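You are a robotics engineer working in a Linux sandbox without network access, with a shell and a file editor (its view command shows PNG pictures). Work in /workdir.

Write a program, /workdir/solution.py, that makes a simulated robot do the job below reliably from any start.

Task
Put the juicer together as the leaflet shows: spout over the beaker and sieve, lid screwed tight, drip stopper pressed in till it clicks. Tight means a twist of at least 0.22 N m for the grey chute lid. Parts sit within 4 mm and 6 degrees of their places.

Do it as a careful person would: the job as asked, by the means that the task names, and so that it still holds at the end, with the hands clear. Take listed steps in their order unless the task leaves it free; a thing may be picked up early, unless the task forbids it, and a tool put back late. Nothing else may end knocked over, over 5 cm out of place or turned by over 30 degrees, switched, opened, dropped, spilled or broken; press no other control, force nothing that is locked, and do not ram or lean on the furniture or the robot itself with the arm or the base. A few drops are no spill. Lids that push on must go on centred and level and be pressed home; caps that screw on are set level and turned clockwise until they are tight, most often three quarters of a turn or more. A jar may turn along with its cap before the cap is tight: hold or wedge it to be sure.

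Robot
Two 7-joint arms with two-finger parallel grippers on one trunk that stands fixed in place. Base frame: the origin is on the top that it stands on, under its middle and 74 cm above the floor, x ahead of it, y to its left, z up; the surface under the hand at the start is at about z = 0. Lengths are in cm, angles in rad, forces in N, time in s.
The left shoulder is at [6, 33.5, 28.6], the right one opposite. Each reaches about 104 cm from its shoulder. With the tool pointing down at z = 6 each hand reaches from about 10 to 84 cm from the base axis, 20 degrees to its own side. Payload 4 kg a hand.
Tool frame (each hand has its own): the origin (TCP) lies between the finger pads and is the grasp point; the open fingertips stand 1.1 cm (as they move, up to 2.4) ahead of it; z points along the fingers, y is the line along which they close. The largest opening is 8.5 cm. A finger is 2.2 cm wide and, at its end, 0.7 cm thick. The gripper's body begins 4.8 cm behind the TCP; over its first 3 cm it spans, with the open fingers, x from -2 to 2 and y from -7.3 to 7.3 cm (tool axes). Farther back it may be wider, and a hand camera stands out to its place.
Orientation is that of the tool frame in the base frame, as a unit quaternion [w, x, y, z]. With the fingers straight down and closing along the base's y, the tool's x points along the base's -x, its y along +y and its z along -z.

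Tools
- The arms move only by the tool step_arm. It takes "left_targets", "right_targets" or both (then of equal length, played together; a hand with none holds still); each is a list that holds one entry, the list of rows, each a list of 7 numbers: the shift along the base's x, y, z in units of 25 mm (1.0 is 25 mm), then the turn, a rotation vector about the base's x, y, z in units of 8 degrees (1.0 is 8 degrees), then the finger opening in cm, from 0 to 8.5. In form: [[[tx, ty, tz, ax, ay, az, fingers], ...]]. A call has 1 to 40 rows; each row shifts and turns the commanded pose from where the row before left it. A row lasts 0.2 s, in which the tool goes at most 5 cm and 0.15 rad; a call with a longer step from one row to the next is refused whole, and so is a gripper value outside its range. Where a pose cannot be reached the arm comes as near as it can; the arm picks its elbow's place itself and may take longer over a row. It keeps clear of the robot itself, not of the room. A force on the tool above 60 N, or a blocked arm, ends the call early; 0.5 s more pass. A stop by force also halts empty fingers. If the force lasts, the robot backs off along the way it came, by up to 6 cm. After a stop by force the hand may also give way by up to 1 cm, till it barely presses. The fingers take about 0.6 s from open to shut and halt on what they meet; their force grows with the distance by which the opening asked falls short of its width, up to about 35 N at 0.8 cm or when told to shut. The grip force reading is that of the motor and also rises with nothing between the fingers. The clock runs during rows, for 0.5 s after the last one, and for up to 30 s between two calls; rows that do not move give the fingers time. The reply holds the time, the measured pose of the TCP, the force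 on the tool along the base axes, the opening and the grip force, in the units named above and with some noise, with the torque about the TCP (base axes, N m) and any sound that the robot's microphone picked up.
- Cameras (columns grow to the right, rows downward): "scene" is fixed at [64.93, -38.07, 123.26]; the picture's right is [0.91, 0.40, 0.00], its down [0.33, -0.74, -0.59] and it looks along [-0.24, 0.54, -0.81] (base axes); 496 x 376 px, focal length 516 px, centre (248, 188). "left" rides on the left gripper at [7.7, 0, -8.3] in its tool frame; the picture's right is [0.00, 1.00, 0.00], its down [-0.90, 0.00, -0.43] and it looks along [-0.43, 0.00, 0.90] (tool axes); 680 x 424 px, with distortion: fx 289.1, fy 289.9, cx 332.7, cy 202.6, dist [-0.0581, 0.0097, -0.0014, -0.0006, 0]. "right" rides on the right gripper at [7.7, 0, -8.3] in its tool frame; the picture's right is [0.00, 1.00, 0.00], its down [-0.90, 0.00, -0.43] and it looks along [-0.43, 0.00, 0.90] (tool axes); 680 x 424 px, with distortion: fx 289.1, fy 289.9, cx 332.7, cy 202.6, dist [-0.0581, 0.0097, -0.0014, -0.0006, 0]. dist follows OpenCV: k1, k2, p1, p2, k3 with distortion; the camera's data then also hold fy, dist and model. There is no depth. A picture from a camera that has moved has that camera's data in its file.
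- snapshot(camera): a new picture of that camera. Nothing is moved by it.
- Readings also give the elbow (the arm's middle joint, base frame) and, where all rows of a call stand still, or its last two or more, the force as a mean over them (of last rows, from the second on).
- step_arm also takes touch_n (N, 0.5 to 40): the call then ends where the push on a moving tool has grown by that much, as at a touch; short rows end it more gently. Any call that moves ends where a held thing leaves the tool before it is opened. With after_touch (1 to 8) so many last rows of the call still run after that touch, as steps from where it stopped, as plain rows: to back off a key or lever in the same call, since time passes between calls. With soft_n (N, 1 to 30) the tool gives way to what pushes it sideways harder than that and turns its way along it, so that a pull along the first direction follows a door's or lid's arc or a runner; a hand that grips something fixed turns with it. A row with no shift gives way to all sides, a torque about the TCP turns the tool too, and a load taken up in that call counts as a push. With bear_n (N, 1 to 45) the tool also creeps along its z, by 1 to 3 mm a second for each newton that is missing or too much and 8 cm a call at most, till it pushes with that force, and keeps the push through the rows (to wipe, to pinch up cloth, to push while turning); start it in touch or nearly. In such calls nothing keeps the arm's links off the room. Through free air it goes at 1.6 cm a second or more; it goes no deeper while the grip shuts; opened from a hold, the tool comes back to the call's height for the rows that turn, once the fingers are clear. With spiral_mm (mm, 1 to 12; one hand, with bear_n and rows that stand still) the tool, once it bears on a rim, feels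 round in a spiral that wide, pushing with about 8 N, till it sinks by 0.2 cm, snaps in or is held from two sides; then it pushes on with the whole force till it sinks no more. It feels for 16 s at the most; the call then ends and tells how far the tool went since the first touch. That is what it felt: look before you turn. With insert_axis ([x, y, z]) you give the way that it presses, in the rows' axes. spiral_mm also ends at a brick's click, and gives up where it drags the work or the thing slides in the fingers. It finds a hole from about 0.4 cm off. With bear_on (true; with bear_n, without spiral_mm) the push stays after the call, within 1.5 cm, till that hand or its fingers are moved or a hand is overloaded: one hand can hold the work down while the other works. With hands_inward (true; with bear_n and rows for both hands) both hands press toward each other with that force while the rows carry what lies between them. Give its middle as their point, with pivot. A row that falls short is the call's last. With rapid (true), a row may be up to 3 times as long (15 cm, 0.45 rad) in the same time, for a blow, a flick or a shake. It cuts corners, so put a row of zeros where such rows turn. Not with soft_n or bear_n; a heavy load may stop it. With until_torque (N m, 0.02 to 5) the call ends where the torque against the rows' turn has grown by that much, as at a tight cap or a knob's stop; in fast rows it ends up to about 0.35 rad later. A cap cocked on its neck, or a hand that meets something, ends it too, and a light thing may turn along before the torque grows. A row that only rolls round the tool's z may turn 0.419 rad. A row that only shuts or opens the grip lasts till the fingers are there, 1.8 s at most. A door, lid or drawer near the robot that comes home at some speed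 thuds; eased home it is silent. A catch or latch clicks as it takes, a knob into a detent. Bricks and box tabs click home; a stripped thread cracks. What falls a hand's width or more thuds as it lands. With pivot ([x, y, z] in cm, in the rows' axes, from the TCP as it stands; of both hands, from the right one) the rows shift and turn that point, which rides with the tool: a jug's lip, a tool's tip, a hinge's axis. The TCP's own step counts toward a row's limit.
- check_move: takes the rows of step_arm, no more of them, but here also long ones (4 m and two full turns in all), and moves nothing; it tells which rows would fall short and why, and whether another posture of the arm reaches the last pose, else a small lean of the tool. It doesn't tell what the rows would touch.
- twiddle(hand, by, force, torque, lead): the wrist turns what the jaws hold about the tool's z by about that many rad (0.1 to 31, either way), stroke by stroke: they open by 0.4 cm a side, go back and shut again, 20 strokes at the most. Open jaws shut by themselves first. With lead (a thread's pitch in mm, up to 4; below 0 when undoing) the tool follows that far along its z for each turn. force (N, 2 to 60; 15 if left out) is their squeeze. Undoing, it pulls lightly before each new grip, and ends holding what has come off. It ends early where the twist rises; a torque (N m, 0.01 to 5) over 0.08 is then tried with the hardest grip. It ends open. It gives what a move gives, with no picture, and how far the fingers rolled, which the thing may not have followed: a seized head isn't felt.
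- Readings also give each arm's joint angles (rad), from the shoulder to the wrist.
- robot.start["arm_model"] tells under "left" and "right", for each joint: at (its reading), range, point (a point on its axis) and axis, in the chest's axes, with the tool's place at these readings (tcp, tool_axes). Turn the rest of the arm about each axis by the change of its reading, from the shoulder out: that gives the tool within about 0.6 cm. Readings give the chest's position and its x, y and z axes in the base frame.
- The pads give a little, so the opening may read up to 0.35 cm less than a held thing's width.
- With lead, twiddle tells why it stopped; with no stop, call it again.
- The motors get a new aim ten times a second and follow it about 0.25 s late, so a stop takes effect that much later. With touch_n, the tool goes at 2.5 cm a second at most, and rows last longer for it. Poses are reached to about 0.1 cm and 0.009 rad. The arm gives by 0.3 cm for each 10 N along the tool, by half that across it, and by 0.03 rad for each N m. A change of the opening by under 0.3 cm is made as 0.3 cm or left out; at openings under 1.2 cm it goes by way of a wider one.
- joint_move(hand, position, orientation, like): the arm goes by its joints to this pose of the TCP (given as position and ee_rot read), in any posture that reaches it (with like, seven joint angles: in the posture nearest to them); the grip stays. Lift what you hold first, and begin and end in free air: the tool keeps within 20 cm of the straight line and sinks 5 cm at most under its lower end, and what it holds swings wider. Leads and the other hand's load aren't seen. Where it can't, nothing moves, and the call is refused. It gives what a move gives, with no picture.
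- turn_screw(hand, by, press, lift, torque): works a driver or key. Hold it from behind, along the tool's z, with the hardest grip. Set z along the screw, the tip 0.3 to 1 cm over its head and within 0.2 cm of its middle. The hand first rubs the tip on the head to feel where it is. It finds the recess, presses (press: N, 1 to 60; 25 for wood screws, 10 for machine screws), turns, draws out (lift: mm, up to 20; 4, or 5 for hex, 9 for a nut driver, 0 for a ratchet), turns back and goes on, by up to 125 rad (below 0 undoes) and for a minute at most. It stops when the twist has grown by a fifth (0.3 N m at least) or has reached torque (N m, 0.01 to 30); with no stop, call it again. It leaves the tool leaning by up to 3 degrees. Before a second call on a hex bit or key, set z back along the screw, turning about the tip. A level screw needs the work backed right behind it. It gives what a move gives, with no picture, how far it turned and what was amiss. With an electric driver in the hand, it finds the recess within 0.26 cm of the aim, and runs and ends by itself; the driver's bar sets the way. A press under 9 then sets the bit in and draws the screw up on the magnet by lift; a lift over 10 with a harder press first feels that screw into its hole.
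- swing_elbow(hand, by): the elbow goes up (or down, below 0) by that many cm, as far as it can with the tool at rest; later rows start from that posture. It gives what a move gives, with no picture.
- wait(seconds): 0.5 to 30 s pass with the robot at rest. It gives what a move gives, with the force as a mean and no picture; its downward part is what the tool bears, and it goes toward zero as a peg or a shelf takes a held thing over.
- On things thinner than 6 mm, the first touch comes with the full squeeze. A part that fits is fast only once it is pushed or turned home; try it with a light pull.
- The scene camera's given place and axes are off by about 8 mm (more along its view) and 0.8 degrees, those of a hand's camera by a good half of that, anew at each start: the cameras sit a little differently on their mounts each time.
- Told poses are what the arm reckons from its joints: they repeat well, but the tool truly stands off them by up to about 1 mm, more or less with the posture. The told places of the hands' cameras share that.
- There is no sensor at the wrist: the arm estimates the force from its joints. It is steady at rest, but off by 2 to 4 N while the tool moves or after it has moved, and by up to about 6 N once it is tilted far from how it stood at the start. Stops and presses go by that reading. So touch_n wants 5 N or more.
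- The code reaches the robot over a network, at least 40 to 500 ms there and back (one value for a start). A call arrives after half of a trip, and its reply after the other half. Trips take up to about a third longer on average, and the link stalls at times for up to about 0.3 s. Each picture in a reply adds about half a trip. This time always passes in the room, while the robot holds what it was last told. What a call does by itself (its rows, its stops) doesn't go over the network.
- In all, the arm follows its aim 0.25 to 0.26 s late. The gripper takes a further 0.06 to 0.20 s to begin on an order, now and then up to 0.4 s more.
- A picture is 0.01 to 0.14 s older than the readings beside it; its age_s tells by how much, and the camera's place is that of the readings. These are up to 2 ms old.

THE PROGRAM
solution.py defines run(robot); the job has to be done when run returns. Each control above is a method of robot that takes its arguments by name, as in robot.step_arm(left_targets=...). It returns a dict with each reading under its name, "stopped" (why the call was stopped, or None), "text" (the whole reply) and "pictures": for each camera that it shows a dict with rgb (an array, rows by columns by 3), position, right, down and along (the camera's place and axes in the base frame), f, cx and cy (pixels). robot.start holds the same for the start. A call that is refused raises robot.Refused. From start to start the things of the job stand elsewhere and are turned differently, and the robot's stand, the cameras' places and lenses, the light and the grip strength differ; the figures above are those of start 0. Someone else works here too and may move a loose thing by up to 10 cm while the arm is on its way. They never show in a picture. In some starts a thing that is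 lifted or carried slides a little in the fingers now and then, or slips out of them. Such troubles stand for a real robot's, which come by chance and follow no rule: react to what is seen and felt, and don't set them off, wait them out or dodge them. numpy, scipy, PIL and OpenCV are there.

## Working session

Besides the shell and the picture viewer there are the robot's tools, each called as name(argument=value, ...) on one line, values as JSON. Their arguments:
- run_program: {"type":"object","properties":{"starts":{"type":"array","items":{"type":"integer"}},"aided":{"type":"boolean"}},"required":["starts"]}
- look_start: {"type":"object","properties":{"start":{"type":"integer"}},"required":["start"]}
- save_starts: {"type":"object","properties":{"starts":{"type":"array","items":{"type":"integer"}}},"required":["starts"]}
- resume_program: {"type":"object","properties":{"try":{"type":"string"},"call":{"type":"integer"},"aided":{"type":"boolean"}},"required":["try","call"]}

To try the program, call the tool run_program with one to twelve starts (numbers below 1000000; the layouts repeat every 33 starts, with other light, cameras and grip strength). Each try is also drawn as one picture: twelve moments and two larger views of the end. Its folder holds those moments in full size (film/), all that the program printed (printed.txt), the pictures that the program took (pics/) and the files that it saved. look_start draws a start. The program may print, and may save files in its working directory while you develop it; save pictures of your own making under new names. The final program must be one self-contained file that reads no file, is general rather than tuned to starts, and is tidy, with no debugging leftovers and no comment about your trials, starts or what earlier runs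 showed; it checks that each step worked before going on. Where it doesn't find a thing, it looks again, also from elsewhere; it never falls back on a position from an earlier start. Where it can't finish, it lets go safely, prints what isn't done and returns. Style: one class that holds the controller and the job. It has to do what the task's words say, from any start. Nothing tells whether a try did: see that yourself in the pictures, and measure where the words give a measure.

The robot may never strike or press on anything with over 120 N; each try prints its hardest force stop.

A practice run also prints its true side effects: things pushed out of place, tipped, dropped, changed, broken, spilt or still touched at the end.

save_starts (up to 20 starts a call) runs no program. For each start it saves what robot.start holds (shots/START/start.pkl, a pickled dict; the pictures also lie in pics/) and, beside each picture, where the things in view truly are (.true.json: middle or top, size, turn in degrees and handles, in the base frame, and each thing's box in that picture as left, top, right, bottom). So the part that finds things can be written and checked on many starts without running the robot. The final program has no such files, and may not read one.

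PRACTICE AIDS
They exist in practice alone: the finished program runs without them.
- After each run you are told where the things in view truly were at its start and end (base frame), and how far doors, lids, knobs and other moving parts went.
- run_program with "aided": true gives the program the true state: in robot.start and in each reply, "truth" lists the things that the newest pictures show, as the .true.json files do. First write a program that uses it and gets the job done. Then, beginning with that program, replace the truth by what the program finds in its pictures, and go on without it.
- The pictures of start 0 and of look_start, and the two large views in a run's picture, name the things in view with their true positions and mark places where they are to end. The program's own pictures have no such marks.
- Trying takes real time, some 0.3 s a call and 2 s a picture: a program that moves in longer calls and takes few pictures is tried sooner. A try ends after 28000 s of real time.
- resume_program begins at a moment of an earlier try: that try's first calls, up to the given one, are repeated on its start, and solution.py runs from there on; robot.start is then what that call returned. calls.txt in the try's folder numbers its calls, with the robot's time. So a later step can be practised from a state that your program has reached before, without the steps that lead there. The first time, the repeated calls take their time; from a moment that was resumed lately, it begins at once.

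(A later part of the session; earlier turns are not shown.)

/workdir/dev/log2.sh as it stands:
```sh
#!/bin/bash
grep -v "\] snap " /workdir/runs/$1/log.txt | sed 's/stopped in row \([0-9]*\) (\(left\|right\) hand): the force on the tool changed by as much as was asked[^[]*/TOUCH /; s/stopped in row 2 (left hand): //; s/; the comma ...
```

```bash
cd /workdir; dev/log2.sh 023_start121 270 | awk '/DROP/{f=1} f' | head -48; echo; echo ======; dev/log2.sh 023_start124 270 | awk '/DROP/{f=1} f' | grep -v "^   fit" | head -90
```

```text
   DROP basket [34.36 12.74 10.39] tilt 1 yaw 148
  [157] 308s l  [32.32, 10.78, 19.7] yaw 148.1 tilt 0.3 F [1.5, -0.9, 0.0] g 1.6 0.1 j4 1.98 j6 0.96 j7 -0.48  
>>> basket: dropped on purpose
  [158] 310s l  [32.32, 10.78, 19.69] yaw 148.1 tilt 0.3 F [1.7, -1.0, 0.0] g 2.39 0.0 j4 1.98 j6 0.96 j7 -0.48  
  [159] 311s l  [32.32, 10.82, 27.84] yaw 148.1 tilt 0.4 F [2.3, 0.0, -0.2] g 2.39 0.0 j4 1.81 j6 1.20 j7 -0.35  
  [160] 316s l  [35.63, 19.13, 19.65] yaw -104.2 tilt 0.2 F [1.9, -0.6, 3.0] g 8.51 0.1 j4 2.03 j6 0.92 j7 -1.91  
  [162] 320s l  [39.49, 12.87, 19.65] yaw 165.6 tilt 0.2 F [2.3, 0.4, 2.0] g 8.51 0.0 j4 1.84 j6 1.03 j7 -0.69  
  [164] 324s l  [33.09, 9.13, 19.68] yaw 75.7 tilt 0.3 F [2.8, 0.3, 1.9] g 8.51 0.1 j4 1.92 j6 1.15 j7 0.40  
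   guesses basket 6s 0.61 [35.7 15.6  4.7] t77 | 0.33 [35.9 17.1  5. ] t81 | 0.29 [35.  13.3  4.1] t78 | 0.24 [36.3 16.3  4.5] t80 TRUE@165 [35.7, 15.6, 4.7] yaw 135.0 tilt 77 z [-1.9, 11.4]
  [166] check_move every row is in reach
basket plan w 0.59 pen 0.14 take 0.01 [34.82 21.61  6.45] tilt 47 yaw -122 put 0.00 [36.16  2.08  9.28] tilt 30 yaw 105
  [167] 336s l  [34.82, 21.52, 17.34] yaw -121.8 tilt 47.1 F [1.9, 0.7, 2.5] g 2.2 0.1 j4 1.92 j6 1.16 j7 -0.79  
   fit basket moved [ 0.04 -0.03 -0.08] [33.97 12.69  3.81] tilt 76 yaw 58 [0.75]
  [169] 338s l  [34.73, 21.62, 13.14] yaw -122.0 tilt 46.4 F [2.9, 0.2, 1.7] g 2.2 0.0 j4 1.95 j6 1.04 j7 -0.75  
   fit basket moved [-0.02  0.05  0.08] [33.95 12.74  3.89] tilt 77 yaw 58 [0.69 0.74]
  [171] 341s l {'touch_n': 8} [34.83, 21.62, 10.03] yaw -121.9 tilt 46.2 F [3.5, 1.5, 2.2] g 2.2 0.1 j4 1.96 j6 0.97 j7 -0.74  TOUCH 
>>> basket: something is in the way of the fingers
  [172] 342s l  [34.84, 21.65, 10.05] yaw -121.9 tilt 46.2 F [2.8, 0.9, 1.7] g 3.0 0.2 j4 1.96 j6 0.97 j7 -0.74  
  [173] 344s l  [34.85, 21.6, 18.06] yaw -121.7 tilt 46.0 F [2.8, 0.3, -0.6] g 3.0 0.0 j4 1.92 j6 1.17 j7 -0.80  
  [174] 347s l  [36.78, 20.74, 19.7] yaw -100.9 tilt 0.5 F [2.3, -1.4, 1.1] g 8.51 0.1 j4 2.02 j6 0.92 j7 -1.86  
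  [176] 351s l  [40.78, 14.66, 19.61] yaw 168.9 tilt 0.2 F [2.0, 0.2, 1.6] g 8.51 0.1 j4 1.83 j6 1.00 j7 -0.61  
  [178] 355s l  [34.79, 10.56, 19.76] yaw 78.9 tilt 0.3 F [2.8, 1.2, 1.6] g 8.51 0.1 j4 1.91 j6 1.09 j7 0.50  
   guesses basket 6s 0.61 [35.6 15.6  4.7] t77 | 0.30 [35.8 17.1  4.6] t81 | 0.30 [34.9 13.4  4.3] t77 | 0.26 [36.3 16.7  4.8] t83 TRUE@179 [35.5, 15.6, 4.7] yaw 134.0 tilt 77 z [-1.9, 11.3]
  [180] check_move every row is in reach
basket plan w 0.59 pen 0.14 take 0.01 [34.63 21.61  6.45] tilt 47 yaw -122 put 0.00 [36.16  2.08  9.28] tilt 30 yaw 105
  [181] 368s l  [34.58, 21.6, 17.4] yaw -121.7 tilt 46.6 F [2.9, 0.2, 1.7] g 2.17 0.0 j4 1.93 j6 1.17 j7 -0.72  
   fit basket moved [ 0.06 -0.04 -0.05] [33.83 12.69  3.81] tilt 76 yaw 59 [0.74]
  [183] 369s l  [34.59, 21.53, 13.07] yaw -121.3 tilt 46.6 F [1.4, 0.8, 2.7] g 2.17 0.1 j4 1.96 j6 1.06 j7 -0.68  
   fit basket moved [0.   0.04 0.05] [33.84 12.72  3.86] tilt 77 yaw 59 [0.73 0.77]
  [185] 372s l {'touch_n': 8} [34.66, 21.68, 9.81] yaw -121.3 tilt 46.5 F [2.1, 1.8, 2.9] g 2.17 0.1 j4 1.97 j6 0.98 j7 -0.64  TOUCH 
>>> basket: something is in the way of the fingers
  [186] 374s l  [34.71, 21.66, 9.86] yaw -121.2 tilt 46.5 F [2.8, 1.0, 2.5] g 2.96 0.0 j4 1.97 j6 0.98 j7 -0.64  
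  [187] 375s l  [34.65, 21.64, 17.82] yaw -121.2 tilt 46.3 F [2.5, 0.9, -0.5] g 2.96 0.1 j4 1.93 j6 1.18 j7 -0.71  
  [188] 379s l  [36.65, 20.7, 19.66] yaw -101.0 tilt 0.4 F [2.4, -0.9, 1.6] g 8.47 0.0 j4 2.03 j6 0.92 j7 -1.82  
  [190] 383s l  [40.7, 14.59, 19.64] yaw 168.9 tilt 0.1 F [1.5, 0.2, 0.7] g 8.47 0.0 j4 1.84 j6 0.99 j7 -0.56  
  [192] 387s l  [34.56, 10.61, 19.68] yaw 78.7 tilt 0.3 F [2.8, 1.5, 0.9] g 8.47 0.0 j4 1.92 j6 1.04 j7 0.61  
   guesses basket 6s 0.61 [35.9 15.3  4.7] t77 | 0.29 [36.6 16.1  3.7] t0 | 0.25 [36.  16.1  4.2] t178 | 0.25 [34.2 13.7  4.4] t78 TRUE@193 [35.8, 15.3, 4.7] yaw 135.0 tilt 77 z [-1.9, 11.4]
  [194] check_move every row is in reach
basket plan w 0.59 pen 0.14 take 0.01 [34.98 21.31  6.47] tilt 47 yaw -122 put 0.00 [36.16  2.08  9.28] tilt 30 yaw 105
  [195] 399s l  [34.96, 21.26, 17.47] yaw -122.1 tilt 46.7 F [2.0, 0.7, 1.1] g 2.24 0.1 j4 1.91 j6 1.22 j7 -0.66  
   fit basket moved [ 0.02 -0.05 -0.05] [34.07 12.38  3.83] tilt 76 yaw 58 [0.75]
  [197] 401s l  [34.96, 21.21, 13.09] yaw -122.1 tilt 46.5 F [3.5, 0.3, 1.9] g 2.24 0.2 j4 1.95 j6 1.09 j7 -0.60  
   fit basket moved [0.   0.03 0.04] [34.07 12.42  3.87] tilt 77 yaw 58 [0.72 0.79]
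  [199] 404s l {'touch_n': 8} [34.93, 21.35, 10.07] yaw -122.2 tilt 46.3 F [2.8, 0.1, 1.1] g 2.24 0.0 j4 1.96 j6 1.02 j7 -0.56  TOUCH 
>>> basket: something is in the way of the fingers
  [200] 405s l  [34.96, 21.38, 10.1] yaw -122.2 tilt 46.3 F [3.0, 0.7, 1.1] g 3.04 0.0 j4 1.96 j6 1.03 j7 -0.56  
  [201] 407s l  [34.97, 21.34, 18.07] yaw -122.1 tilt 46.5 F [2.4, 0.5, 0.0] g 3.04 0.1 j4 1.92 j6 1.23 j7 -0.65  
  [202] 410s l  [36.92, 20.42, 19.69] yaw -101.3 tilt 0.1 F [1.5, -1.3, 0.0] g 8.51 0.2 j4 2.02 j6 0.92 j7 -1.81  

======
   DROP beaker [36.16 18.88  5.77] tilt 0 yaw 154
  [42] 115s l  [35.1, 19.25, 14.79] yaw 153.4 tilt 9.8 F [-1.6, -1.1, -0.1] g 6.84 0.1 j4 1.97 j6 1.11 j7 -0.63  
>>> beaker: dropped on purpose
  [43] 116s l  [35.1, 19.25, 14.78] yaw 153.4 tilt 9.8 F [-1.6, -1.1, -0.3] g 7.64 0.0 j4 1.97 j6 1.11 j7 -0.63  
  [44] 118s l  [35.08, 19.21, 22.76] yaw 153.4 tilt 9.7 F [-1.5, 1.8, -0.6] g 7.64 0.1 j4 1.83 j6 1.32 j7 -0.52  
  [45] 122s l  [35.57, 24.54, 19.65] yaw -96.0 tilt 0.2 F [-0.7, 0.1, -0.8] g 8.52 0.1 j4 2.08 j6 0.92 j7 -1.94  
  [47] 126s l  [40.19, 18.75, 19.69] yaw 173.9 tilt 0.2 F [-2.4, -0.8, 0.4] g 8.52 0.0 j4 1.89 j6 1.06 j7 -0.81  
  [49] 129s l  [34.35, 14.12, 19.65] yaw 83.7 tilt 0.1 F [-2.8, 0.5, 1.9] g 8.52 0.0 j4 1.98 j6 1.24 j7 0.23  
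   guesses beaker 3s 0.77 [36.  18.9  5.1] t0 | 0.47 [35.9 19.   5.4] t177 | 0.21 [36.2 20.2  3.1] t87 | 0.20 [35.8 17.3  3.6] t88 TRUE@50 [35.9, 19.0, 5.1] yaw 79.0 tilt 0 z [0.9, 9.3]
beaker plan w 5.8 pen 0.15 take 0.00 [36.11 18.89  9.71] tilt 10 yaw 165 put 0.12 [23.64 24.82 10.34] tilt 10 yaw 120
  [51] 136s l  [36.2, 18.94, 20.76] yaw 165.2 tilt 9.8 F [-3.4, -0.3, -0.3] g 7.44 0.0 j4 1.84 j6 1.25 j7 -0.67  
  [53] 138s l  [36.02, 18.91, 12.42] yaw 165.0 tilt 9.9 F [-2.0, -1.2, -1.3] g 7.44 0.0 j4 1.97 j6 1.03 j7 -0.78  
  [55] 140s l {'touch_n': 8} [36.07, 18.94, 9.81] yaw 165.1 tilt 9.9 F [-2.1, -2.1, -1.0] g 7.44 0.1 j4 1.99 j6 0.97 j7 -0.81  
  [56] 141s l  [36.14, 18.87, 9.8] yaw 165.1 tilt 9.9 F [-1.7, -1.6, 0.1] g 5.76 36.7 j4 1.99 j6 0.97 j7 -0.81  
   grip beaker [ 0.01 -0.01 -0.03] [ 0.1 -0.1 -0. ]  above -0.52 true [0. 0. 0.] tilt 0 err [ 0.07 -0.08  0.1 ]
  [58] 143s l  [36.1, 18.87, 12.82] yaw 165.1 tilt 9.9 F [-2.5, -1.8, 0.1] g 5.76 36.4 j4 1.96 j6 1.05 j7 -0.78  
  [59] 146s l  [23.59, 24.85, 11.63] yaw 120.1 tilt 9.9 F [-0.3, -0.7, -1.7] g 5.76 36.8 j4 2.40 j6 0.90 j7 -0.38  
   grip beaker [ 0.03 -0.   -0.03] [ 0.1  0.2 -0. ]  above 1.33 true [ 0.01 -0.    0.03] tilt 0 err [ 0.01 -0.13  0.16]
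  [61] 148s l {'touch_n': 7} [23.61, 24.77, 10.4] yaw 120.2 tilt 10.0 F [-1.2, -1.1, -1.1] g 5.76 36.5 j4 2.42 j6 0.86 j7 -0.43  TOUCH 
   grip beaker [ 0.05 -0.03 -0.01] [-0.   0.2  0. ]  above 0.08 true [ 0.01  0.03 -0.  ] tilt 0 err [ 0.07 -0.11  0.11]
  [63] 150s l  [23.61, 24.77, 10.39] yaw 120.2 tilt 10.0 F [-1.2, -1.0, -1.1] g 6.6 0.1 j4 2.42 j6 0.86 j7 -0.43  
  [64] 151s l  [23.65, 24.79, 17.42] yaw 120.1 tilt 10.1 F [-0.3, -1.1, 0.0] g 6.6 0.0 j4 2.29 j6 1.08 j7 -0.19  
   RESULT beaker True [-0.03 -0.07  0.09] tilt 0 yaw 120 TRUE@65 [23.5, 25.0, 5.7] yaw 34.0 tilt 0 z [1.5, 9.9]
>>> beaker: in place
sieve plan w 5.9 pen 0.15 take 0.05 [41.19 26.46  4.44] tilt 10 yaw -135 put 2.20 [23.63 24.79 11.67] tilt 10 yaw 120
  [66] 156s l  [41.26, 26.48, 15.43] yaw -135.0 tilt 10.1 F [-3.3, 0.5, -1.2] g 7.52 0.0 j4 1.91 j6 0.96 j7 -1.19  
  [68] 157s l  [41.07, 26.5, 6.91] yaw -135.2 tilt 10.0 F [-1.3, 0.1, 1.5] g 7.52 0.0 j4 2.01 j6 0.72 j7 -1.28  
  [70] 159s l {'touch_n': 8} [41.18, 26.52, 4.56] yaw -135.2 tilt 10.0 F [-2.7, -1.5, -0.9] g 7.52 0.0 j4 2.02 j6 0.65 j7 -1.29  
  [71] 161s l  [41.16, 26.52, 4.55] yaw -135.2 tilt 10.0 F [-2.7, -1.2, -0.9] g 5.68 36.2 j4 2.02 j6 0.65 j7 -1.29  
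   grip sieve [ 0.01 -0.01  0.01] [-0.  -0.1  0. ]  above -7.17 true [0. 0. 0.] tilt 0 err [ 0.07 -0.05  0.05]
  [73] 162s l  [41.18, 26.5, 7.58] yaw -135.2 tilt 10.0 F [-1.2, -1.1, -2.8] g 5.68 36.0 j4 2.00 j6 0.74 j7 -1.28  
  [74] 166s l  [23.56, 24.85, 14.3] yaw 120.3 tilt 10.2 F [-3.0, -0.4, 0.7] g 5.68 36.8 j4 2.35 j6 0.97 j7 -0.26  
   grip sieve [ 0.05  0.01 -0.02] [-0.  -0.1  0. ]  above 2.59 true [-0.02  0.06  0.05] tilt 0 err [ 0.02 -0.1   0.11]
  [76] 170s l {'touch_n': 7} [23.58, 24.83, 11.88] yaw 119.9 tilt 9.6 F [-0.6, -0.5, -2.1] g 5.68 36.3 j4 2.40 j6 0.88 j7 -0.35  TOUCH 
   grip sieve [ 0.02  0.01 -0.  ] [-0.   0.1  0. ]  above 0.16 true [-0.07  0.09  0.04] tilt 0 err [ 0.05 -0.1   0.08]
  [78] 171s l  [23.6, 24.83, 11.89] yaw 120.0 tilt 9.6 F [-0.1, -0.3, -2.3] g 6.64 0.1 j4 2.40 j6 0.88 j7 -0.35  
  [79] 173s l  [23.7, 24.82, 18.86] yaw 120.0 tilt 9.4 F [0.0, -0.2, 0.6] g 6.64 0.1 j4 2.27 j6 1.11 j7 -0.13  
   RESULT sieve True [-0.05  0.01  0.08] tilt 0 yaw -0 TRUE@80 [23.5, 25.0, 9.6] yaw -15.0 tilt 0 z [8.1, 11.0]
>>> sieve: in place
bowl plan w 0.52 pen 0.00 take 0.13 [20.04 11.43  7.31] tilt 0 yaw 180 put 0.11 [23.53 40.09 17.3 ] tilt 0 yaw -180
  [81] 176s l  [20.02, 11.4, 18.34] yaw 179.5 tilt 0.3 F [-0.9, 1.5, -1.2] g 2.12 0.0 j4 2.23 j6 0.84 j7 -1.23  
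  [83] 178s l  [19.99, 11.56, 10.35] yaw 179.9 tilt 0.3 F [-1.3, -0.9, 1.5] g 2.12 0.1 j4 2.37 j6 0.57 j7 -1.60  
  [85] 180s l {'touch_n': 8} [19.96, 11.57, 7.41] yaw -179.7 tilt 0.3 F [-1.5, -1.5, -0.5] g 2.12 0.2 j4 2.41 j6 0.46 j7 -1.75  
  [86] 181s l  [19.95, 11.58, 7.4] yaw -179.7 tilt 0.3 F [-2.9, -0.8, 0.3] g 0.52 35.4 j4 2.42 j6 0.46 j7 -1.75  
   grip bowl [ 0.    0.06 -0.03] [-0.2  0.  -0.1]  above -9.93 true [0. 0. 0.] tilt 0 err [ 0.03 -0.09  0.11]
  [88] 182s l  [19.95, 11.59, 10.46] yaw -179.7 tilt 0.4 F [-1.7, -1.9, -5.4] g 0.52 35.1 j4 2.37 j6 0.58 j7 -1.62  
  [89] 185s l  [26.07, 21.22, 22.65] yaw -179.5 tilt 0.4 F [-0.9, -0.4, -2.8] g 0.52 34.7 j4 2.20 j6 1.00 j7 -0.38  
   DROP bowl [26.17 16.02 16.27] tilt 0 yaw 0
  [90] 186s l  [26.44, 22.84, 22.71] yaw -179.5 tilt 0.4 F [-2.8, -1.4, 0.3] g 1.48 0.1 j4 2.20 j6 1.01 j7 -0.30  
>>> bowl: dropped on purpose
  [91] 187s l  [26.44, 22.84, 22.7] yaw -179.5 tilt 0.4 F [-2.9, -1.4, 0.3] g 2.28 0.2 j4 2.20 j6 1.01 j7 -0.30  
  [92] 188s l  [26.45, 22.8, 30.8] yaw -179.5 tilt 0.4 F [-0.4, -1.0, -0.2] g 2.28 0.1 j4 2.00 j6 1.33 j7 -0.18  
  [93] 192s l  [28.13, 22.84, 19.63] yaw -107.2 tilt 0.4 F [-2.6, -1.2, -0.7] g 8.48 0.0 j4 2.23 j6 0.88 j7 -1.83  
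  [95] 196s l  [31.48, 16.27, 19.69] yaw 162.1 tilt 0.3 F [-0.6, -1.3, -1.6] g 8.48 0.0 j4 2.08 j6 1.09 j7 -1.00  
  [97] 199s l  [24.95, 12.99, 19.66] yaw 72.9 tilt 0.3 F [-1.7, -0.2, 0.4] g 8.48 0.1 j4 2.16 j6 1.36 j7 -0.06  
   guesses bowl 20s 0.52 [24.9 23.9  4.9] t0 | 0.39 [24.7 23.6  4.4] t0 | 0.36 [25.  23.8  3.2] t180 | 0.31 [24.9 25.4  3.6] t0 TRUE@98 [25.0, 23.9, 5.0] yaw 53.0 tilt 0 z [2.0, 8.0]
  [99] 225s l  [39.98, 68.91, 32.91] yaw -134.9 tilt 9.9 F [-0.1, -0.5, 0.0] g 8.48 0.0 j4 1.39 j6 1.55 j7 -0.66  
  [101] 228s l  [39.91, 38.88, 32.89] yaw -135.0 tilt 10.0 F [-1.3, -0.1, -2.7] g 8.48 0.1 j4 1.78 j6 1.38 j7 -1.26  
  [103] 231s l  [39.98, 8.97, 32.9] yaw -134.9 tilt 10.0 F [-1.7, 0.0, 1.4] g 8.48 0.1 j4 1.50 j6 1.54 j7 -1.98  
   guesses bowl 95s 0.61 [24.9 23.8  5.2] t0 | 0.45 [24.3 23.3  4.4] t0 | 0.37 [24.5 24.   3.5] t178 | 0.35 [25.5 24.   3.4] t178 TRUE@104 [25.0, 23.9, 5.0] yaw 53.0 tilt 0 z [2.0, 8.0]
>>> bowl: it is not to be seen
  [105] 262s l  [39.99, 9.01, 32.93] yaw -134.9 tilt 10.0 F [-1.5, 0.1, 1.6] g 8.48 0.0 j4 1.50 j6 1.54 j7 -1.98  
  [106] 263s l  [39.99, 9.02, 36.0] yaw -134.9 tilt 10.0 F [-1.0, -1.6, -0.7] g 8.48 0.1 j4 1.41 j6 1.61 j7 -1.93  
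  [107] 266s l  [28.07, 22.77, 19.71] yaw -107.2 tilt 0.1 F [-0.8, -1.3, 0.8] g 8.48 0.0 j4 2.23 j6 0.92 j7 -2.04  
  [109] 270s l  [31.46, 16.3, 19.74] yaw 162.3 tilt 0.2 F [-0.9, 0.2, -0.3] g 8.48 0.2 j4 2.08 j6 1.20 j7 -1.15  
  [111] 274s l  [25.0, 12.92, 19.71] yaw 72.6 tilt 0.5 F [-0.1, -0.7, -1.2] g 8.48 0.0 j4 2.16 j6 1.47 j7 -0.15  
   guesses bowl 21s 0.55 [24.9 23.9  5. ] t0 | 0.39 [25.  23.8  3.1] t179 | 0.34 [24.6 24.2  4. ] t0 | 0.33 [24.9 25.5  3.6] t0 TRUE@112 [25.0, 23.9, 5.0] yaw 53.0 tilt 0 z [2.0, 8.0]
  [113] 299s l  [35.97, 61.01, 32.85] yaw 135.4 tilt 9.9 F [-1.7, -3.1, 0.0] g 8.48 0.1 j4 1.49 j6 1.77 j7 0.68  
  [115] 302s l  [35.96, 30.99, 33.0] yaw 135.1 tilt 9.7 F [-0.7, 0.0, -0.5] g 8.48 0.0 j4 1.87 j6 1.40 j7 0.03  
  [117] 305s l  [35.98, 1.12, 32.86] yaw 134.9 tilt 10.2 F [0.7, -0.1, -1.5] g 8.48 0.2 j4 1.58 j6 1.30 j7 -0.51  
   guesses bowl 100s 0.51 [24.7 24.2  4.3] t0 | 0.44 [24.5 24.1  3.8] t0 | 0.43 [25.1 23.7  3.2] t179 | 0.38 [25.6 23.2  5.9] t87 TRUE@118 [25.0, 23.9, 5.0] yaw 53.0 tilt 0 z [2.0, 8.0]
>>> bowl: it is not to be seen
  [119] 336s l  [35.97, 1.12, 32.86] yaw 134.9 tilt 10.1 F [0.7, 0.0, -1.5] g 8.48 0.0 j4 1.58 j6 1.30 j7 -0.51  
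  [120] 337s l  [35.96, 1.13, 36.02] yaw 134.9 tilt 10.3 F [-1.3, 0.1, 0.7] g 8.48 0.0 j4 1.49 j6 1.38 j7 -0.47  
  [121] 342s l  [28.1, 22.79, 19.69] yaw -107.4 tilt 0.1 F [-0.3, 0.8, -0.8] g 8.48 0.0 j4 2.23 j6 0.88 j7 -1.74  
  [123] 345s l  [31.51, 16.36, 19.67] yaw 162.6 tilt 0.4 F [-1.4, 0.6, -0.5] g 8.48 0.0 j4 2.07 j6 1.00 j7 -0.81  
  [125] 349s l  [24.95, 12.89, 19.7] yaw 72.5 tilt 0.6 F [-1.6, -0.8, 0.1] g 8.48 0.0 j4 2.16 j6 1.20 j7 0.12  
   guesses bowl 21s 0.53 [24.9 23.9  4.9] t0 | 0.40 [24.7 23.6  4.4] t0 | 0.38 [25.  23.8  3.2] t180 | 0.33 [24.9 25.4  3.6] t0 TRUE@126 [25.0, 23.9, 5.0] yaw 53.0 tilt 0 z [2.0, 8.0]
  [127] 376s l  [29.17, 64.98, 33.24] yaw 179.9 tilt 16.1 F [-1.5, 0.4, -0.1] g 8.48 0.1 j4 1.67 j6 1.55 j7 0.10  
  [129] 379s l  [29.19, 35.01, 33.29] yaw -179.9 tilt 15.9 F [-1.0, -0.4, 0.8] g 8.48 0.0 j4 2.09 j6 1.31 j7 -0.62  
  [131] 384s l  [29.03, 5.09, 33.33] yaw -179.9 tilt 15.9 F [-1.9, -1.4, -0.3] g 8.48 0.0 j4 1.77 j6 1.19 j7 -1.06  
   guesses bowl 104s 0.51 [25.  23.9  4.2] t0 | 0.42 [24.9 23.8  3.8] t0 | 0.40 [25.1 23.9  3.6] t178 | 0.36 [24.9 23.3  4.5] t178 TRUE@132 [25.0, 23.9, 5.0] yaw 53.0 tilt 0 z [2.0, 8.0]
>>> bowl: it is not to be seen
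  [133] 414s l  [29.04, 5.09, 33.34] yaw -179.9 tilt 15.9 F [-2.0, -1.3, -0.2] g 8.48 0.1 j4 1.77 j6 1.19 j7 -1.06  
  [134] 416s l  [29.04, 5.13, 36.1] yaw -179.9 tilt 15.7 F [-1.9, -2.0, 0.2] g 8.48 0.1 j4 1.70 j6 1.27 j7 -1.05  
  [135] 419s l  [28.07, 22.7, 19.64] yaw -107.2 tilt 0.5 F [-1.9, 0.2, -1.5] g 8.48 0.2 j4 2.24 j6 0.88 j7 -1.59  
  [137] 423s l  [31.56, 16.31, 19.62] yaw 162.3 tilt 0.4 F [-1.5, -0.4, -1.9] g 8.48 0.0 j4 2.08 j6 0.92 j7 -0.02  
  [139] 427s l  [24.87, 12.84, 19.75] yaw 72.8 tilt 0.2 F [0.1, 1.6, 0.4] g 8.48 0.1 j4 2.17 j6 0.89 j7 1.21  
   guesses bowl 19s 0.53 [25.  23.9  4.9] t0 | 0.41 [24.7 23.7  4.7] t0 | 0.39 [25.  23.8  3.3] t180 | 0.30 [24.8 25.5  3.6] t0 TRUE@140 [25.0, 23.9, 5.0] yaw 53.0 tilt 0 z [2.0, 8.0]
  [141] 451s l  [43.01, 63.07, 32.92] yaw -146.9 tilt 9.4 F [-0.6, 0.1, -0.5] g 8.48 0.1 j4 1.44 j6 1.57 j7 0.83  
```

View /workdir/runs/023_start124/film.png

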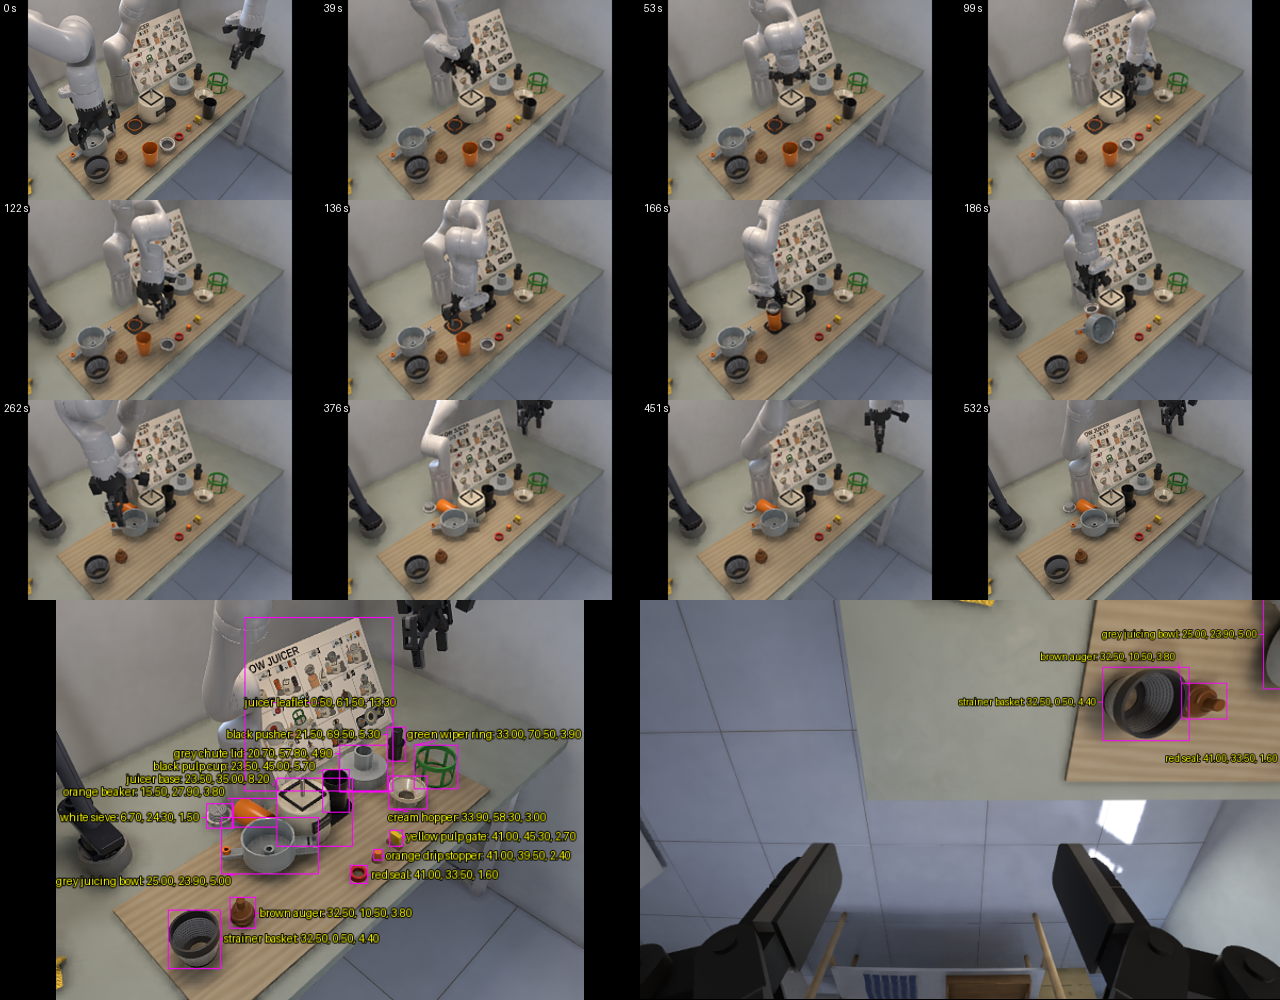

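```bash
cd /workdir; dev/log2.sh 023_start122 250 | grep -v "^   fit" | awk '/DROP seal/{f=1} /seal: in place/{f=0} f' | head -50; echo ....; dev/log2.sh 023_start122 250 | grep "DROP\|guesses.*TRUE@[0-9][0-9][0-9]\|guesses.*TRUE@[3-9][0-9] \|plan" | cut -c1-220; grep -l "left the tool" runs/*/log.txt
```

```text
   DROP seal [36.63 34.07 18.94] tilt 0 yaw -165
  [212] 446s l  [35.44, 34.3, 21.9] yaw -164.9 tilt 4.0 F [1.0, 1.8, -1.7] g 4.64 0.1 j4 2.03 j6 1.05 j7 -0.22 ['heard: thud'] 
>>> seal: dropped on purpose
  [213] 447s l  [35.45, 34.3, 21.89] yaw -164.9 tilt 4.0 F [1.0, 1.7, -1.8] g 5.44 0.0 j4 2.03 j6 1.05 j7 -0.22  
  [214] 448s l  [35.43, 34.3, 29.91] yaw -164.9 tilt 3.9 F [0.2, -0.3, -1.7] g 5.44 0.0 j4 1.84 j6 1.32 j7 -0.21  
  [215] 453s l  [32.65, 41.16, 24.2] yaw -68.7 tilt 0.1 F [0.4, 1.0, -0.3] g 8.51 0.0 j4 2.08 j6 1.05 j7 -1.64  
  [217] 457s l  [40.15, 36.1, 19.65] yaw -158.4 tilt 0.3 F [0.9, 2.0, -1.2] g 8.51 0.1 j4 1.99 j6 0.93 j7 -0.36  
  [219] 461s l  [37.21, 29.5, 19.62] yaw 111.5 tilt 0.2 F [0.8, 1.2, -2.1] g 8.51 0.1 j4 2.06 j6 0.91 j7 0.94  
   guesses seal 2s 0.87 [36.3 34.2  1.6] t0 | 0.66 [36.3 34.2  1.5] t179 | 0.44 [36.2 34.5  1.8] t90 | 0.27 [37.6 34.3  2.6] t90 TRUE@220 [36.3, 34.2, 1.6] yaw 89.0 tilt 0 z [0.9, 2.2]
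seal plan w 3.6 pen 0.00 take 0.02 [36.36 34.17  3.86] tilt 4 yaw 180 put 11.80 [23.59 34.94 15.01] tilt 4 yaw -165
  [221] 467s l  [36.38, 34.2, 14.82] yaw -179.9 tilt 4.0 F [2.0, 0.8, -0.2] g 5.25 0.0 j4 2.12 j6 0.81 j7 -0.09  
  [223] 469s l  [36.36, 34.09, 5.58] yaw -179.9 tilt 3.8 F [0.9, 2.0, -0.1] g 5.25 0.0 j4 2.24 j6 0.48 j7 -0.20  
  [225] 472s l {'touch_n': 8} [36.28, 34.18, 3.88] yaw 179.5 tilt 4.2 F [-0.3, 0.5, -0.7] g 5.25 0.0 j4 2.25 j6 0.42 j7 -0.22  
  [226] 473s l  [36.3, 34.21, 3.96] yaw 179.5 tilt 4.0 F [0.2, 0.4, -0.2] g 3.04 22.9 j4 2.25 j6 0.42 j7 -0.22  
  [227] 474s l  [36.33, 34.25, 5.02] yaw 179.5 tilt 3.9 F [2.2, 0.0, -1.3] g 3.33 0.0 j4 2.24 j6 0.46 j7 -0.21  the held thing left the tool
>>> seal: it slipped out of the fingers
  [228] 475s l  [36.33, 34.25, 5.01] yaw 179.5 tilt 4.1 F [2.0, 0.1, -1.4] g 4.13 0.1 j4 2.24 j6 0.46 j7 -0.21  
  [229] 476s l  [36.33, 34.25, 13.08] yaw 179.5 tilt 3.9 F [1.1, 0.0, -2.7] g 4.13 0.1 j4 2.15 j6 0.74 j7 -0.11  
  [230] 480s l  [34.4, 39.12, 19.62] yaw -68.5 tilt 0.3 F [-0.2, 1.2, 0.0] g 8.48 0.0 j4 2.14 j6 0.89 j7 -1.72  
  [232] 485s l  [41.18, 36.2, 19.7] yaw -158.5 tilt 0.2 F [-0.1, 1.6, -0.5] g 8.48 0.0 j4 1.96 j6 0.93 j7 -0.38  
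  [234] 489s l  [38.19, 29.46, 19.7] yaw 111.3 tilt 0.5 F [1.1, 1.2, -2.7] g 8.48 0.2 j4 2.03 j6 0.93 j7 0.92  
   guesses seal 2s 0.88 [36.3 34.2  1.5] t0 | 0.67 [36.3 34.2  1.5] t179 | 0.41 [36.2 34.3  2.3] t94 | 0.32 [37.4 34.7  2.8] t88 TRUE@235 [36.3, 34.2, 1.6] yaw 90.0 tilt 0 z [0.9, 2.2]
seal plan w 3.6 pen 0.00 take 0.02 [36.36 34.15  3.81] tilt 4 yaw 180 put 11.80 [23.59 34.94 15.01] tilt 4 yaw -165
  [236] 495s l  [36.4, 34.09, 14.8] yaw -179.8 tilt 3.7 F [1.5, 1.7, -1.5] g 5.15 0.1 j4 2.13 j6 0.80 j7 -0.10  
  [238] 497s l  [36.35, 34.16, 5.55] yaw 179.9 tilt 4.2 F [1.5, 1.5, -1.1] g 5.15 0.0 j4 2.23 j6 0.49 j7 -0.23  
  [240] 499s l {'touch_n': 8} [36.33, 34.14, 3.84] yaw 179.9 tilt 4.2 F [1.4, 2.0, 0.0] g 5.15 0.1 j4 2.24 j6 0.43 j7 -0.24  
  [241] 501s l  [36.38, 34.16, 3.88] yaw 179.8 tilt 3.9 F [-0.2, 2.0, 0.2] g 3.33 4.1 j4 2.24 j6 0.42 j7 -0.24  
  [242] 502s l  [36.33, 34.14, 6.86] yaw 179.8 tilt 3.9 F [1.7, 0.1, -1.6] g 3.28 3.9 j4 2.22 j6 0.53 j7 -0.20  
  [243] 505s l  [23.6, 35.01, 19.54] yaw -165.1 tilt 4.2 F [0.6, 0.8, -0.8] g 3.28 4.0 j4 2.36 j6 0.95 j7 -0.07  
  [244] 508s l {'touch_n': 7} [23.67, 34.92, 16.91] yaw -165.3 tilt 3.5 F [0.8, 1.2, -1.4] g 3.6 16.4 j4 2.42 j6 0.82 j7 -0.08  
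  [245] 509s l  [23.67, 34.91, 16.9] yaw -165.3 tilt 3.5 F [0.8, 1.2, -1.4] g 3.6 39.3 j4 2.42 j6 0.82 j7 -0.08  
   grip seal [-0.03  0.04 -0.04] [-0.  -0.6 -0. ]  above 1.89 true [-0.02 -0.07 -0.03] tilt 0 err [-0.02 -0.07  0.04]
  [247] 512s l {'touch_n': 7} [23.62, 35.02, 15.73] yaw -164.4 tilt 3.7 F [1.5, -0.1, -3.1] g 3.6 39.1 j4 2.45 j6 0.76 j7 -0.12  TOUCH 
  [248] 522s l {'bear_n': 15, 'spiral_mm': 3} [23.6, 35.16, 15.2] yaw -164.1 tilt 4.1 F [1.8, 1.0, -1.7] g 3.6 39.0 j4 2.46 j6 0.74 j7 -0.08 ['the left tool went since the first touch: [-0.06, 0.16, -0.45]'] it sank and bears again, or is held from t
   grip seal [-0.01  0.03 -0.03] [ 0.  -0.1 -0. ]  above 0.17 true [-0.05 -0.06 -0.03] tilt 1 err [ 0.03 -0.04  0.03]
  [250] 524s l  [23.57, 35.16, 15.19] yaw -164.1 tilt 4.1 F [1.3, 1.3, -0.7] g 4.48 0.1 j4 2.46 j6 0.74 j7 -0.08  
  [251] 525s l  [23.57, 35.15, 22.24] yaw -164.1 tilt 4.1 F [1.4, 1.1, -1.6] g 4.48 0.1 j4 2.30 j6 1.07 j7 -0.02  
   RESULT seal True [-0.01  0.12  0.06] tilt 1 yaw -164 TRUE@252 [23.5, 35.1, 12.9] yaw 106.0 tilt 1 z [12.2, 13.6]
  [253] 527s l  [23.63, 35.01, 19.8] yaw -164.0 tilt 4.1 F [0.4, 0.4, -0.5] g 2.27 0.1 j4 2.35 j6 0.96 j7 -0.06  
  [254] 531s l {'touch_n': 6} [23.68, 35.07, 15.87] yaw -164.1 tilt 4.1 F [0.7, -0.2, 0.7] g 2.27 0.2 j4 2.44 j6 0.78 j7 -0.07  TOUCH 
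  [255] 532s l {'bear_n': 45} [23.6, 35.04, 15.77] yaw -163.9 tilt 3.3 F [-8.1, 1.4, 44.8] g 2.48 6.8 j4 2.45 j6 0.76 j7 -0.12  
  [256] 534s l  [23.59, 34.98, 17.37] yaw -164.0 tilt 3.7 F [2.0, 0.0, -1.7] g 2.27 0.0 j4 2.42 j6 0.84 j7 -0.07  the held thing left the tool
  [257] 535s l  [23.53, 35.07, 22.82] yaw -164.0 tilt 3.1 F [1.2, 1.0, -1.6] g 2.27 0.1 j4 2.29 j6 1.08 j7 -0.05  
   RESULT seal True [-0.05  0.09 -0.07] tilt 1 yaw -164 TRUE@258 [23.5, 35.1, 12.8] yaw 106.0 tilt 0 z [12.1, 13.4]
....
cup plan w 5.8 pen 0.15 take 0.00 [41.98 51.75  9.86] tilt 10 yaw -135 put 0.02 [23.6  45.08 10.33] tilt 10 yaw -120
cup plan w 5.8 pen 0.15 take 0.00 [34.74 47.84  9.74] tilt 10 yaw -135 put 0.02 [23.6  45.08 10.33] tilt 10 yaw -120
   DROP cup [28.96 46.72 13.58] tilt 0 yaw -128
   guesses cup 3s 0.89 [34.5 51.4  3.7] t88 | 0.78 [34.6 51.5  3.8] t94 | 0.46 [32.7 51.7  5.1] t0 | 0.44 [32.8 51.5  5.1] t175 TRUE@47 [34.4, 51.5, 3.6] yaw -54.0 tilt 88 z [0.4, 6.9]
   guesses cup 1s 0.28 [21.9 46.4  6.5] t31 | 0.27 [22.6 45.7  5.4] t21 | 0.27 [24.7 46.   5.4] t22 | 0.18 [24.9 44.6  6.1] t23 TRUE@47 [34.4, 51.5, 3.6] yaw -54.0 tilt 88 z [0.4, 6.9]
cup plan w 5.6 pen 1.66 take 3.17 [36.16 51.79  5.25] tilt 28 yaw -168 put 0.01 [41.48 50.19  6.98] tilt 60 yaw -105
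cup plan w 5.8 pen 0.15 take 0.00 [41.98 51.75  9.86] tilt 10 yaw -135 put 0.02 [23.6  45.08 10.33] tilt 10 yaw -120
beaker plan w 5.8 pen 0.15 take 0.00 [41.15 17.28  9.82] tilt 10 yaw 165 put 0.13 [23.55 24.83 10.33] tilt 10 yaw 120
sieve plan w 5.9 pen 0.15 take 0.05 [41.11 26.44  4.52] tilt 10 yaw -135 put 2.20 [23.6  24.81 11.66] tilt 10 yaw 120
   DROP sieve [31.83 24.01 11.92] tilt 0 yaw 180
   guesses sieve 5s 0.81 [30.7 23.8  2.4] t0 | 0.51 [30.3 23.7  2.9] t62 | 0.47 [31.4 24.2  2.7] t63 | 0.43 [31.7 23.6  2.7] t63 TRUE@109 [30.7, 23.9, 2.4] yaw 44.0 tilt 0 z [0.9, 3.8]
sieve plan w 5.9 pen 0.15 take 0.00 [30.85 23.81  4.44] tilt 10 yaw 165 put 2.20 [23.6  24.81 11.66] tilt 10 yaw 120
bowl plan w 0.52 pen 0.00 take 0.14 [19.91 11.55  7.39] tilt 0 yaw -180 put 0.11 [23.51 40.09 17.3 ] tilt 0 yaw 180
gate plan w 1.2 pen 0.00 take 0.04 [41.07 45.16  5.64] tilt 0 yaw -179 put 2.28 [23.5  43.22 17.2 ] tilt 0 yaw -180
   DROP gate [36.41 45.29 11.96] tilt 0 yaw -180
   guesses gate 3s 0.60 [35.4 47.   1.5] t86 | 0.49 [35.5 47.3  1.6] t82 | 0.34 [34.7 46.1  1.9] t79 | 0.31 [35.5 48.   2.1] t177 TRUE@157 [35.4, 47.1, 1.5] yaw 15.0 tilt 90 z [0.9, 2.1]
gate plan w 2.57 pen 1.87 take 2.18 [35.42 48.22  3.53] tilt 16 yaw -90 put 24.19 [23.49 45.15 15.65] tilt 70 yaw 90
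stopper plan w 1.7 pen 0.00 take 0.06 [41.05 39.36  4.75] tilt 0 yaw -135 put 2.05 [23.53 26.32 16.96] tilt 0 yaw 135
seal plan w 3.6 pen 0.00 take 0.00 [41.12 33.37  3.96] tilt 4 yaw -165 put 11.80 [23.59 34.94 15.01] tilt 4 yaw -165
   DROP seal [36.63 34.07 18.94] tilt 0 yaw -165
   guesses seal 2s 0.87 [36.3 34.2  1.6] t0 | 0.66 [36.3 34.2  1.5] t179 | 0.44 [36.2 34.5  1.8] t90 | 0.27 [37.6 34.3  2.6] t90 TRUE@220 [36.3, 34.2, 1.6] yaw 89.0 tilt 0 z [0.9, 2.2]
seal plan w 3.6 pen 0.00 take 0.02 [36.36 34.17  3.86] tilt 4 yaw 180 put 11.80 [23.59 34.94 15.01] tilt 4 yaw -165
   guesses seal 2s 0.88 [36.3 34.2  1.5] t0 | 0.67 [36.3 34.2  1.5] t179 | 0.41 [36.2 34.3  2.3] t94 | 0.32 [37.4 34.7  2.8] t88 TRUE@235 [36.3, 34.2, 1.6] yaw 90.0 tilt 0 z [0.9, 2.2]
seal plan w 3.6 pen 0.00 take 0.02 [36.36 34.15  3.81] tilt 4 yaw 180 put 11.80 [23.59 34.94 15.01] tilt 4 yaw -165
wiper plan w 0.6 pen 0.00 take 0.00 [37.1  68.1   8.41] tilt 0 yaw -120 put 5.67 [23.52 30.34 19.57] tilt 0 yaw -180
basket plan w 0.59 pen 0.00 take 0.00 [29.63 -2.42  9.57] tilt 0 yaw 135 put 7.30 [23.52 30.96 20.67] tilt 0 yaw -180
auger plan w 1.6 pen 0.00 take 0.00 [32.45 10.38  7.62] tilt 0 yaw 150 put 0.59 [23.51 34.92 19.94] tilt 0 yaw -165
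   DROP auger [32.79 16.82 13.12] tilt 1 yaw 159
   guesses auger 3s 0.77 [32.6 18.6  3.9] t0 | 0.47 [32.2 19.9  1.9] t112 | 0.46 [31.5 18.9  2.3] t114 | 0.46 [32.7 17.5  2.1] t111 TRUE@306 [32.6, 18.7, 3.8] yaw 105.0 tilt 0 z [0.9, 6.7]
auger plan w 1.6 pen 0.00 take 0.00 [32.55 18.64  7.51] tilt 0 yaw 165 put 0.59 [23.51 34.92 19.94] tilt 0 yaw -165
lid plan w 4.6 pen 0.00 take 0.03 [20.83 57.77  9.08] tilt 0 yaw -120 put 0.00 [23.51 34.92 24.2 ] tilt 0 yaw -165
hopper plan w 0.4 pen 0.00 take 0.00 [36.9  55.34  6.72] tilt 0 yaw -135 put 0.01 [23.59 30.84 28.75] tilt 0 yaw 180
   guesses hopper 5s 0.84 [36.1 57.7  3. ] t0 | 0.41 [35.3 58.3  3.9] t60 | 0.40 [35.8 56.6  3.7] t62 | 0.38 [34.8 57.7  3.7] t61 TRUE@350 [36.1, 57.8, 3.0] yaw -166.0 tilt 0 z [0.9, 5.1]
hopper plan w 0.4 pen 0.00 take 0.00 [38.98 54.84  6.7 ] tilt 0 yaw -135 put 0.01 [23.59 30.84 28.75] tilt 0 yaw 180
pusher plan w 2.8 pen 0.00 take 0.02 [21.62 69.49 10.2 ] tilt 0 yaw -105 put 0.84 [23.64 34.94 29.18] tilt 0 yaw -150
runs/019_start112/log.txt
runs/020_start114/log.txt
runs/020_start115/log.txt
runs/020_start116/log.txt
runs/020_start117/log.txt
runs/020_start118/log.txt
runs/023_start121/log.txt
runs/023_start122/log.txt
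runs/023_start123/log.txt
```

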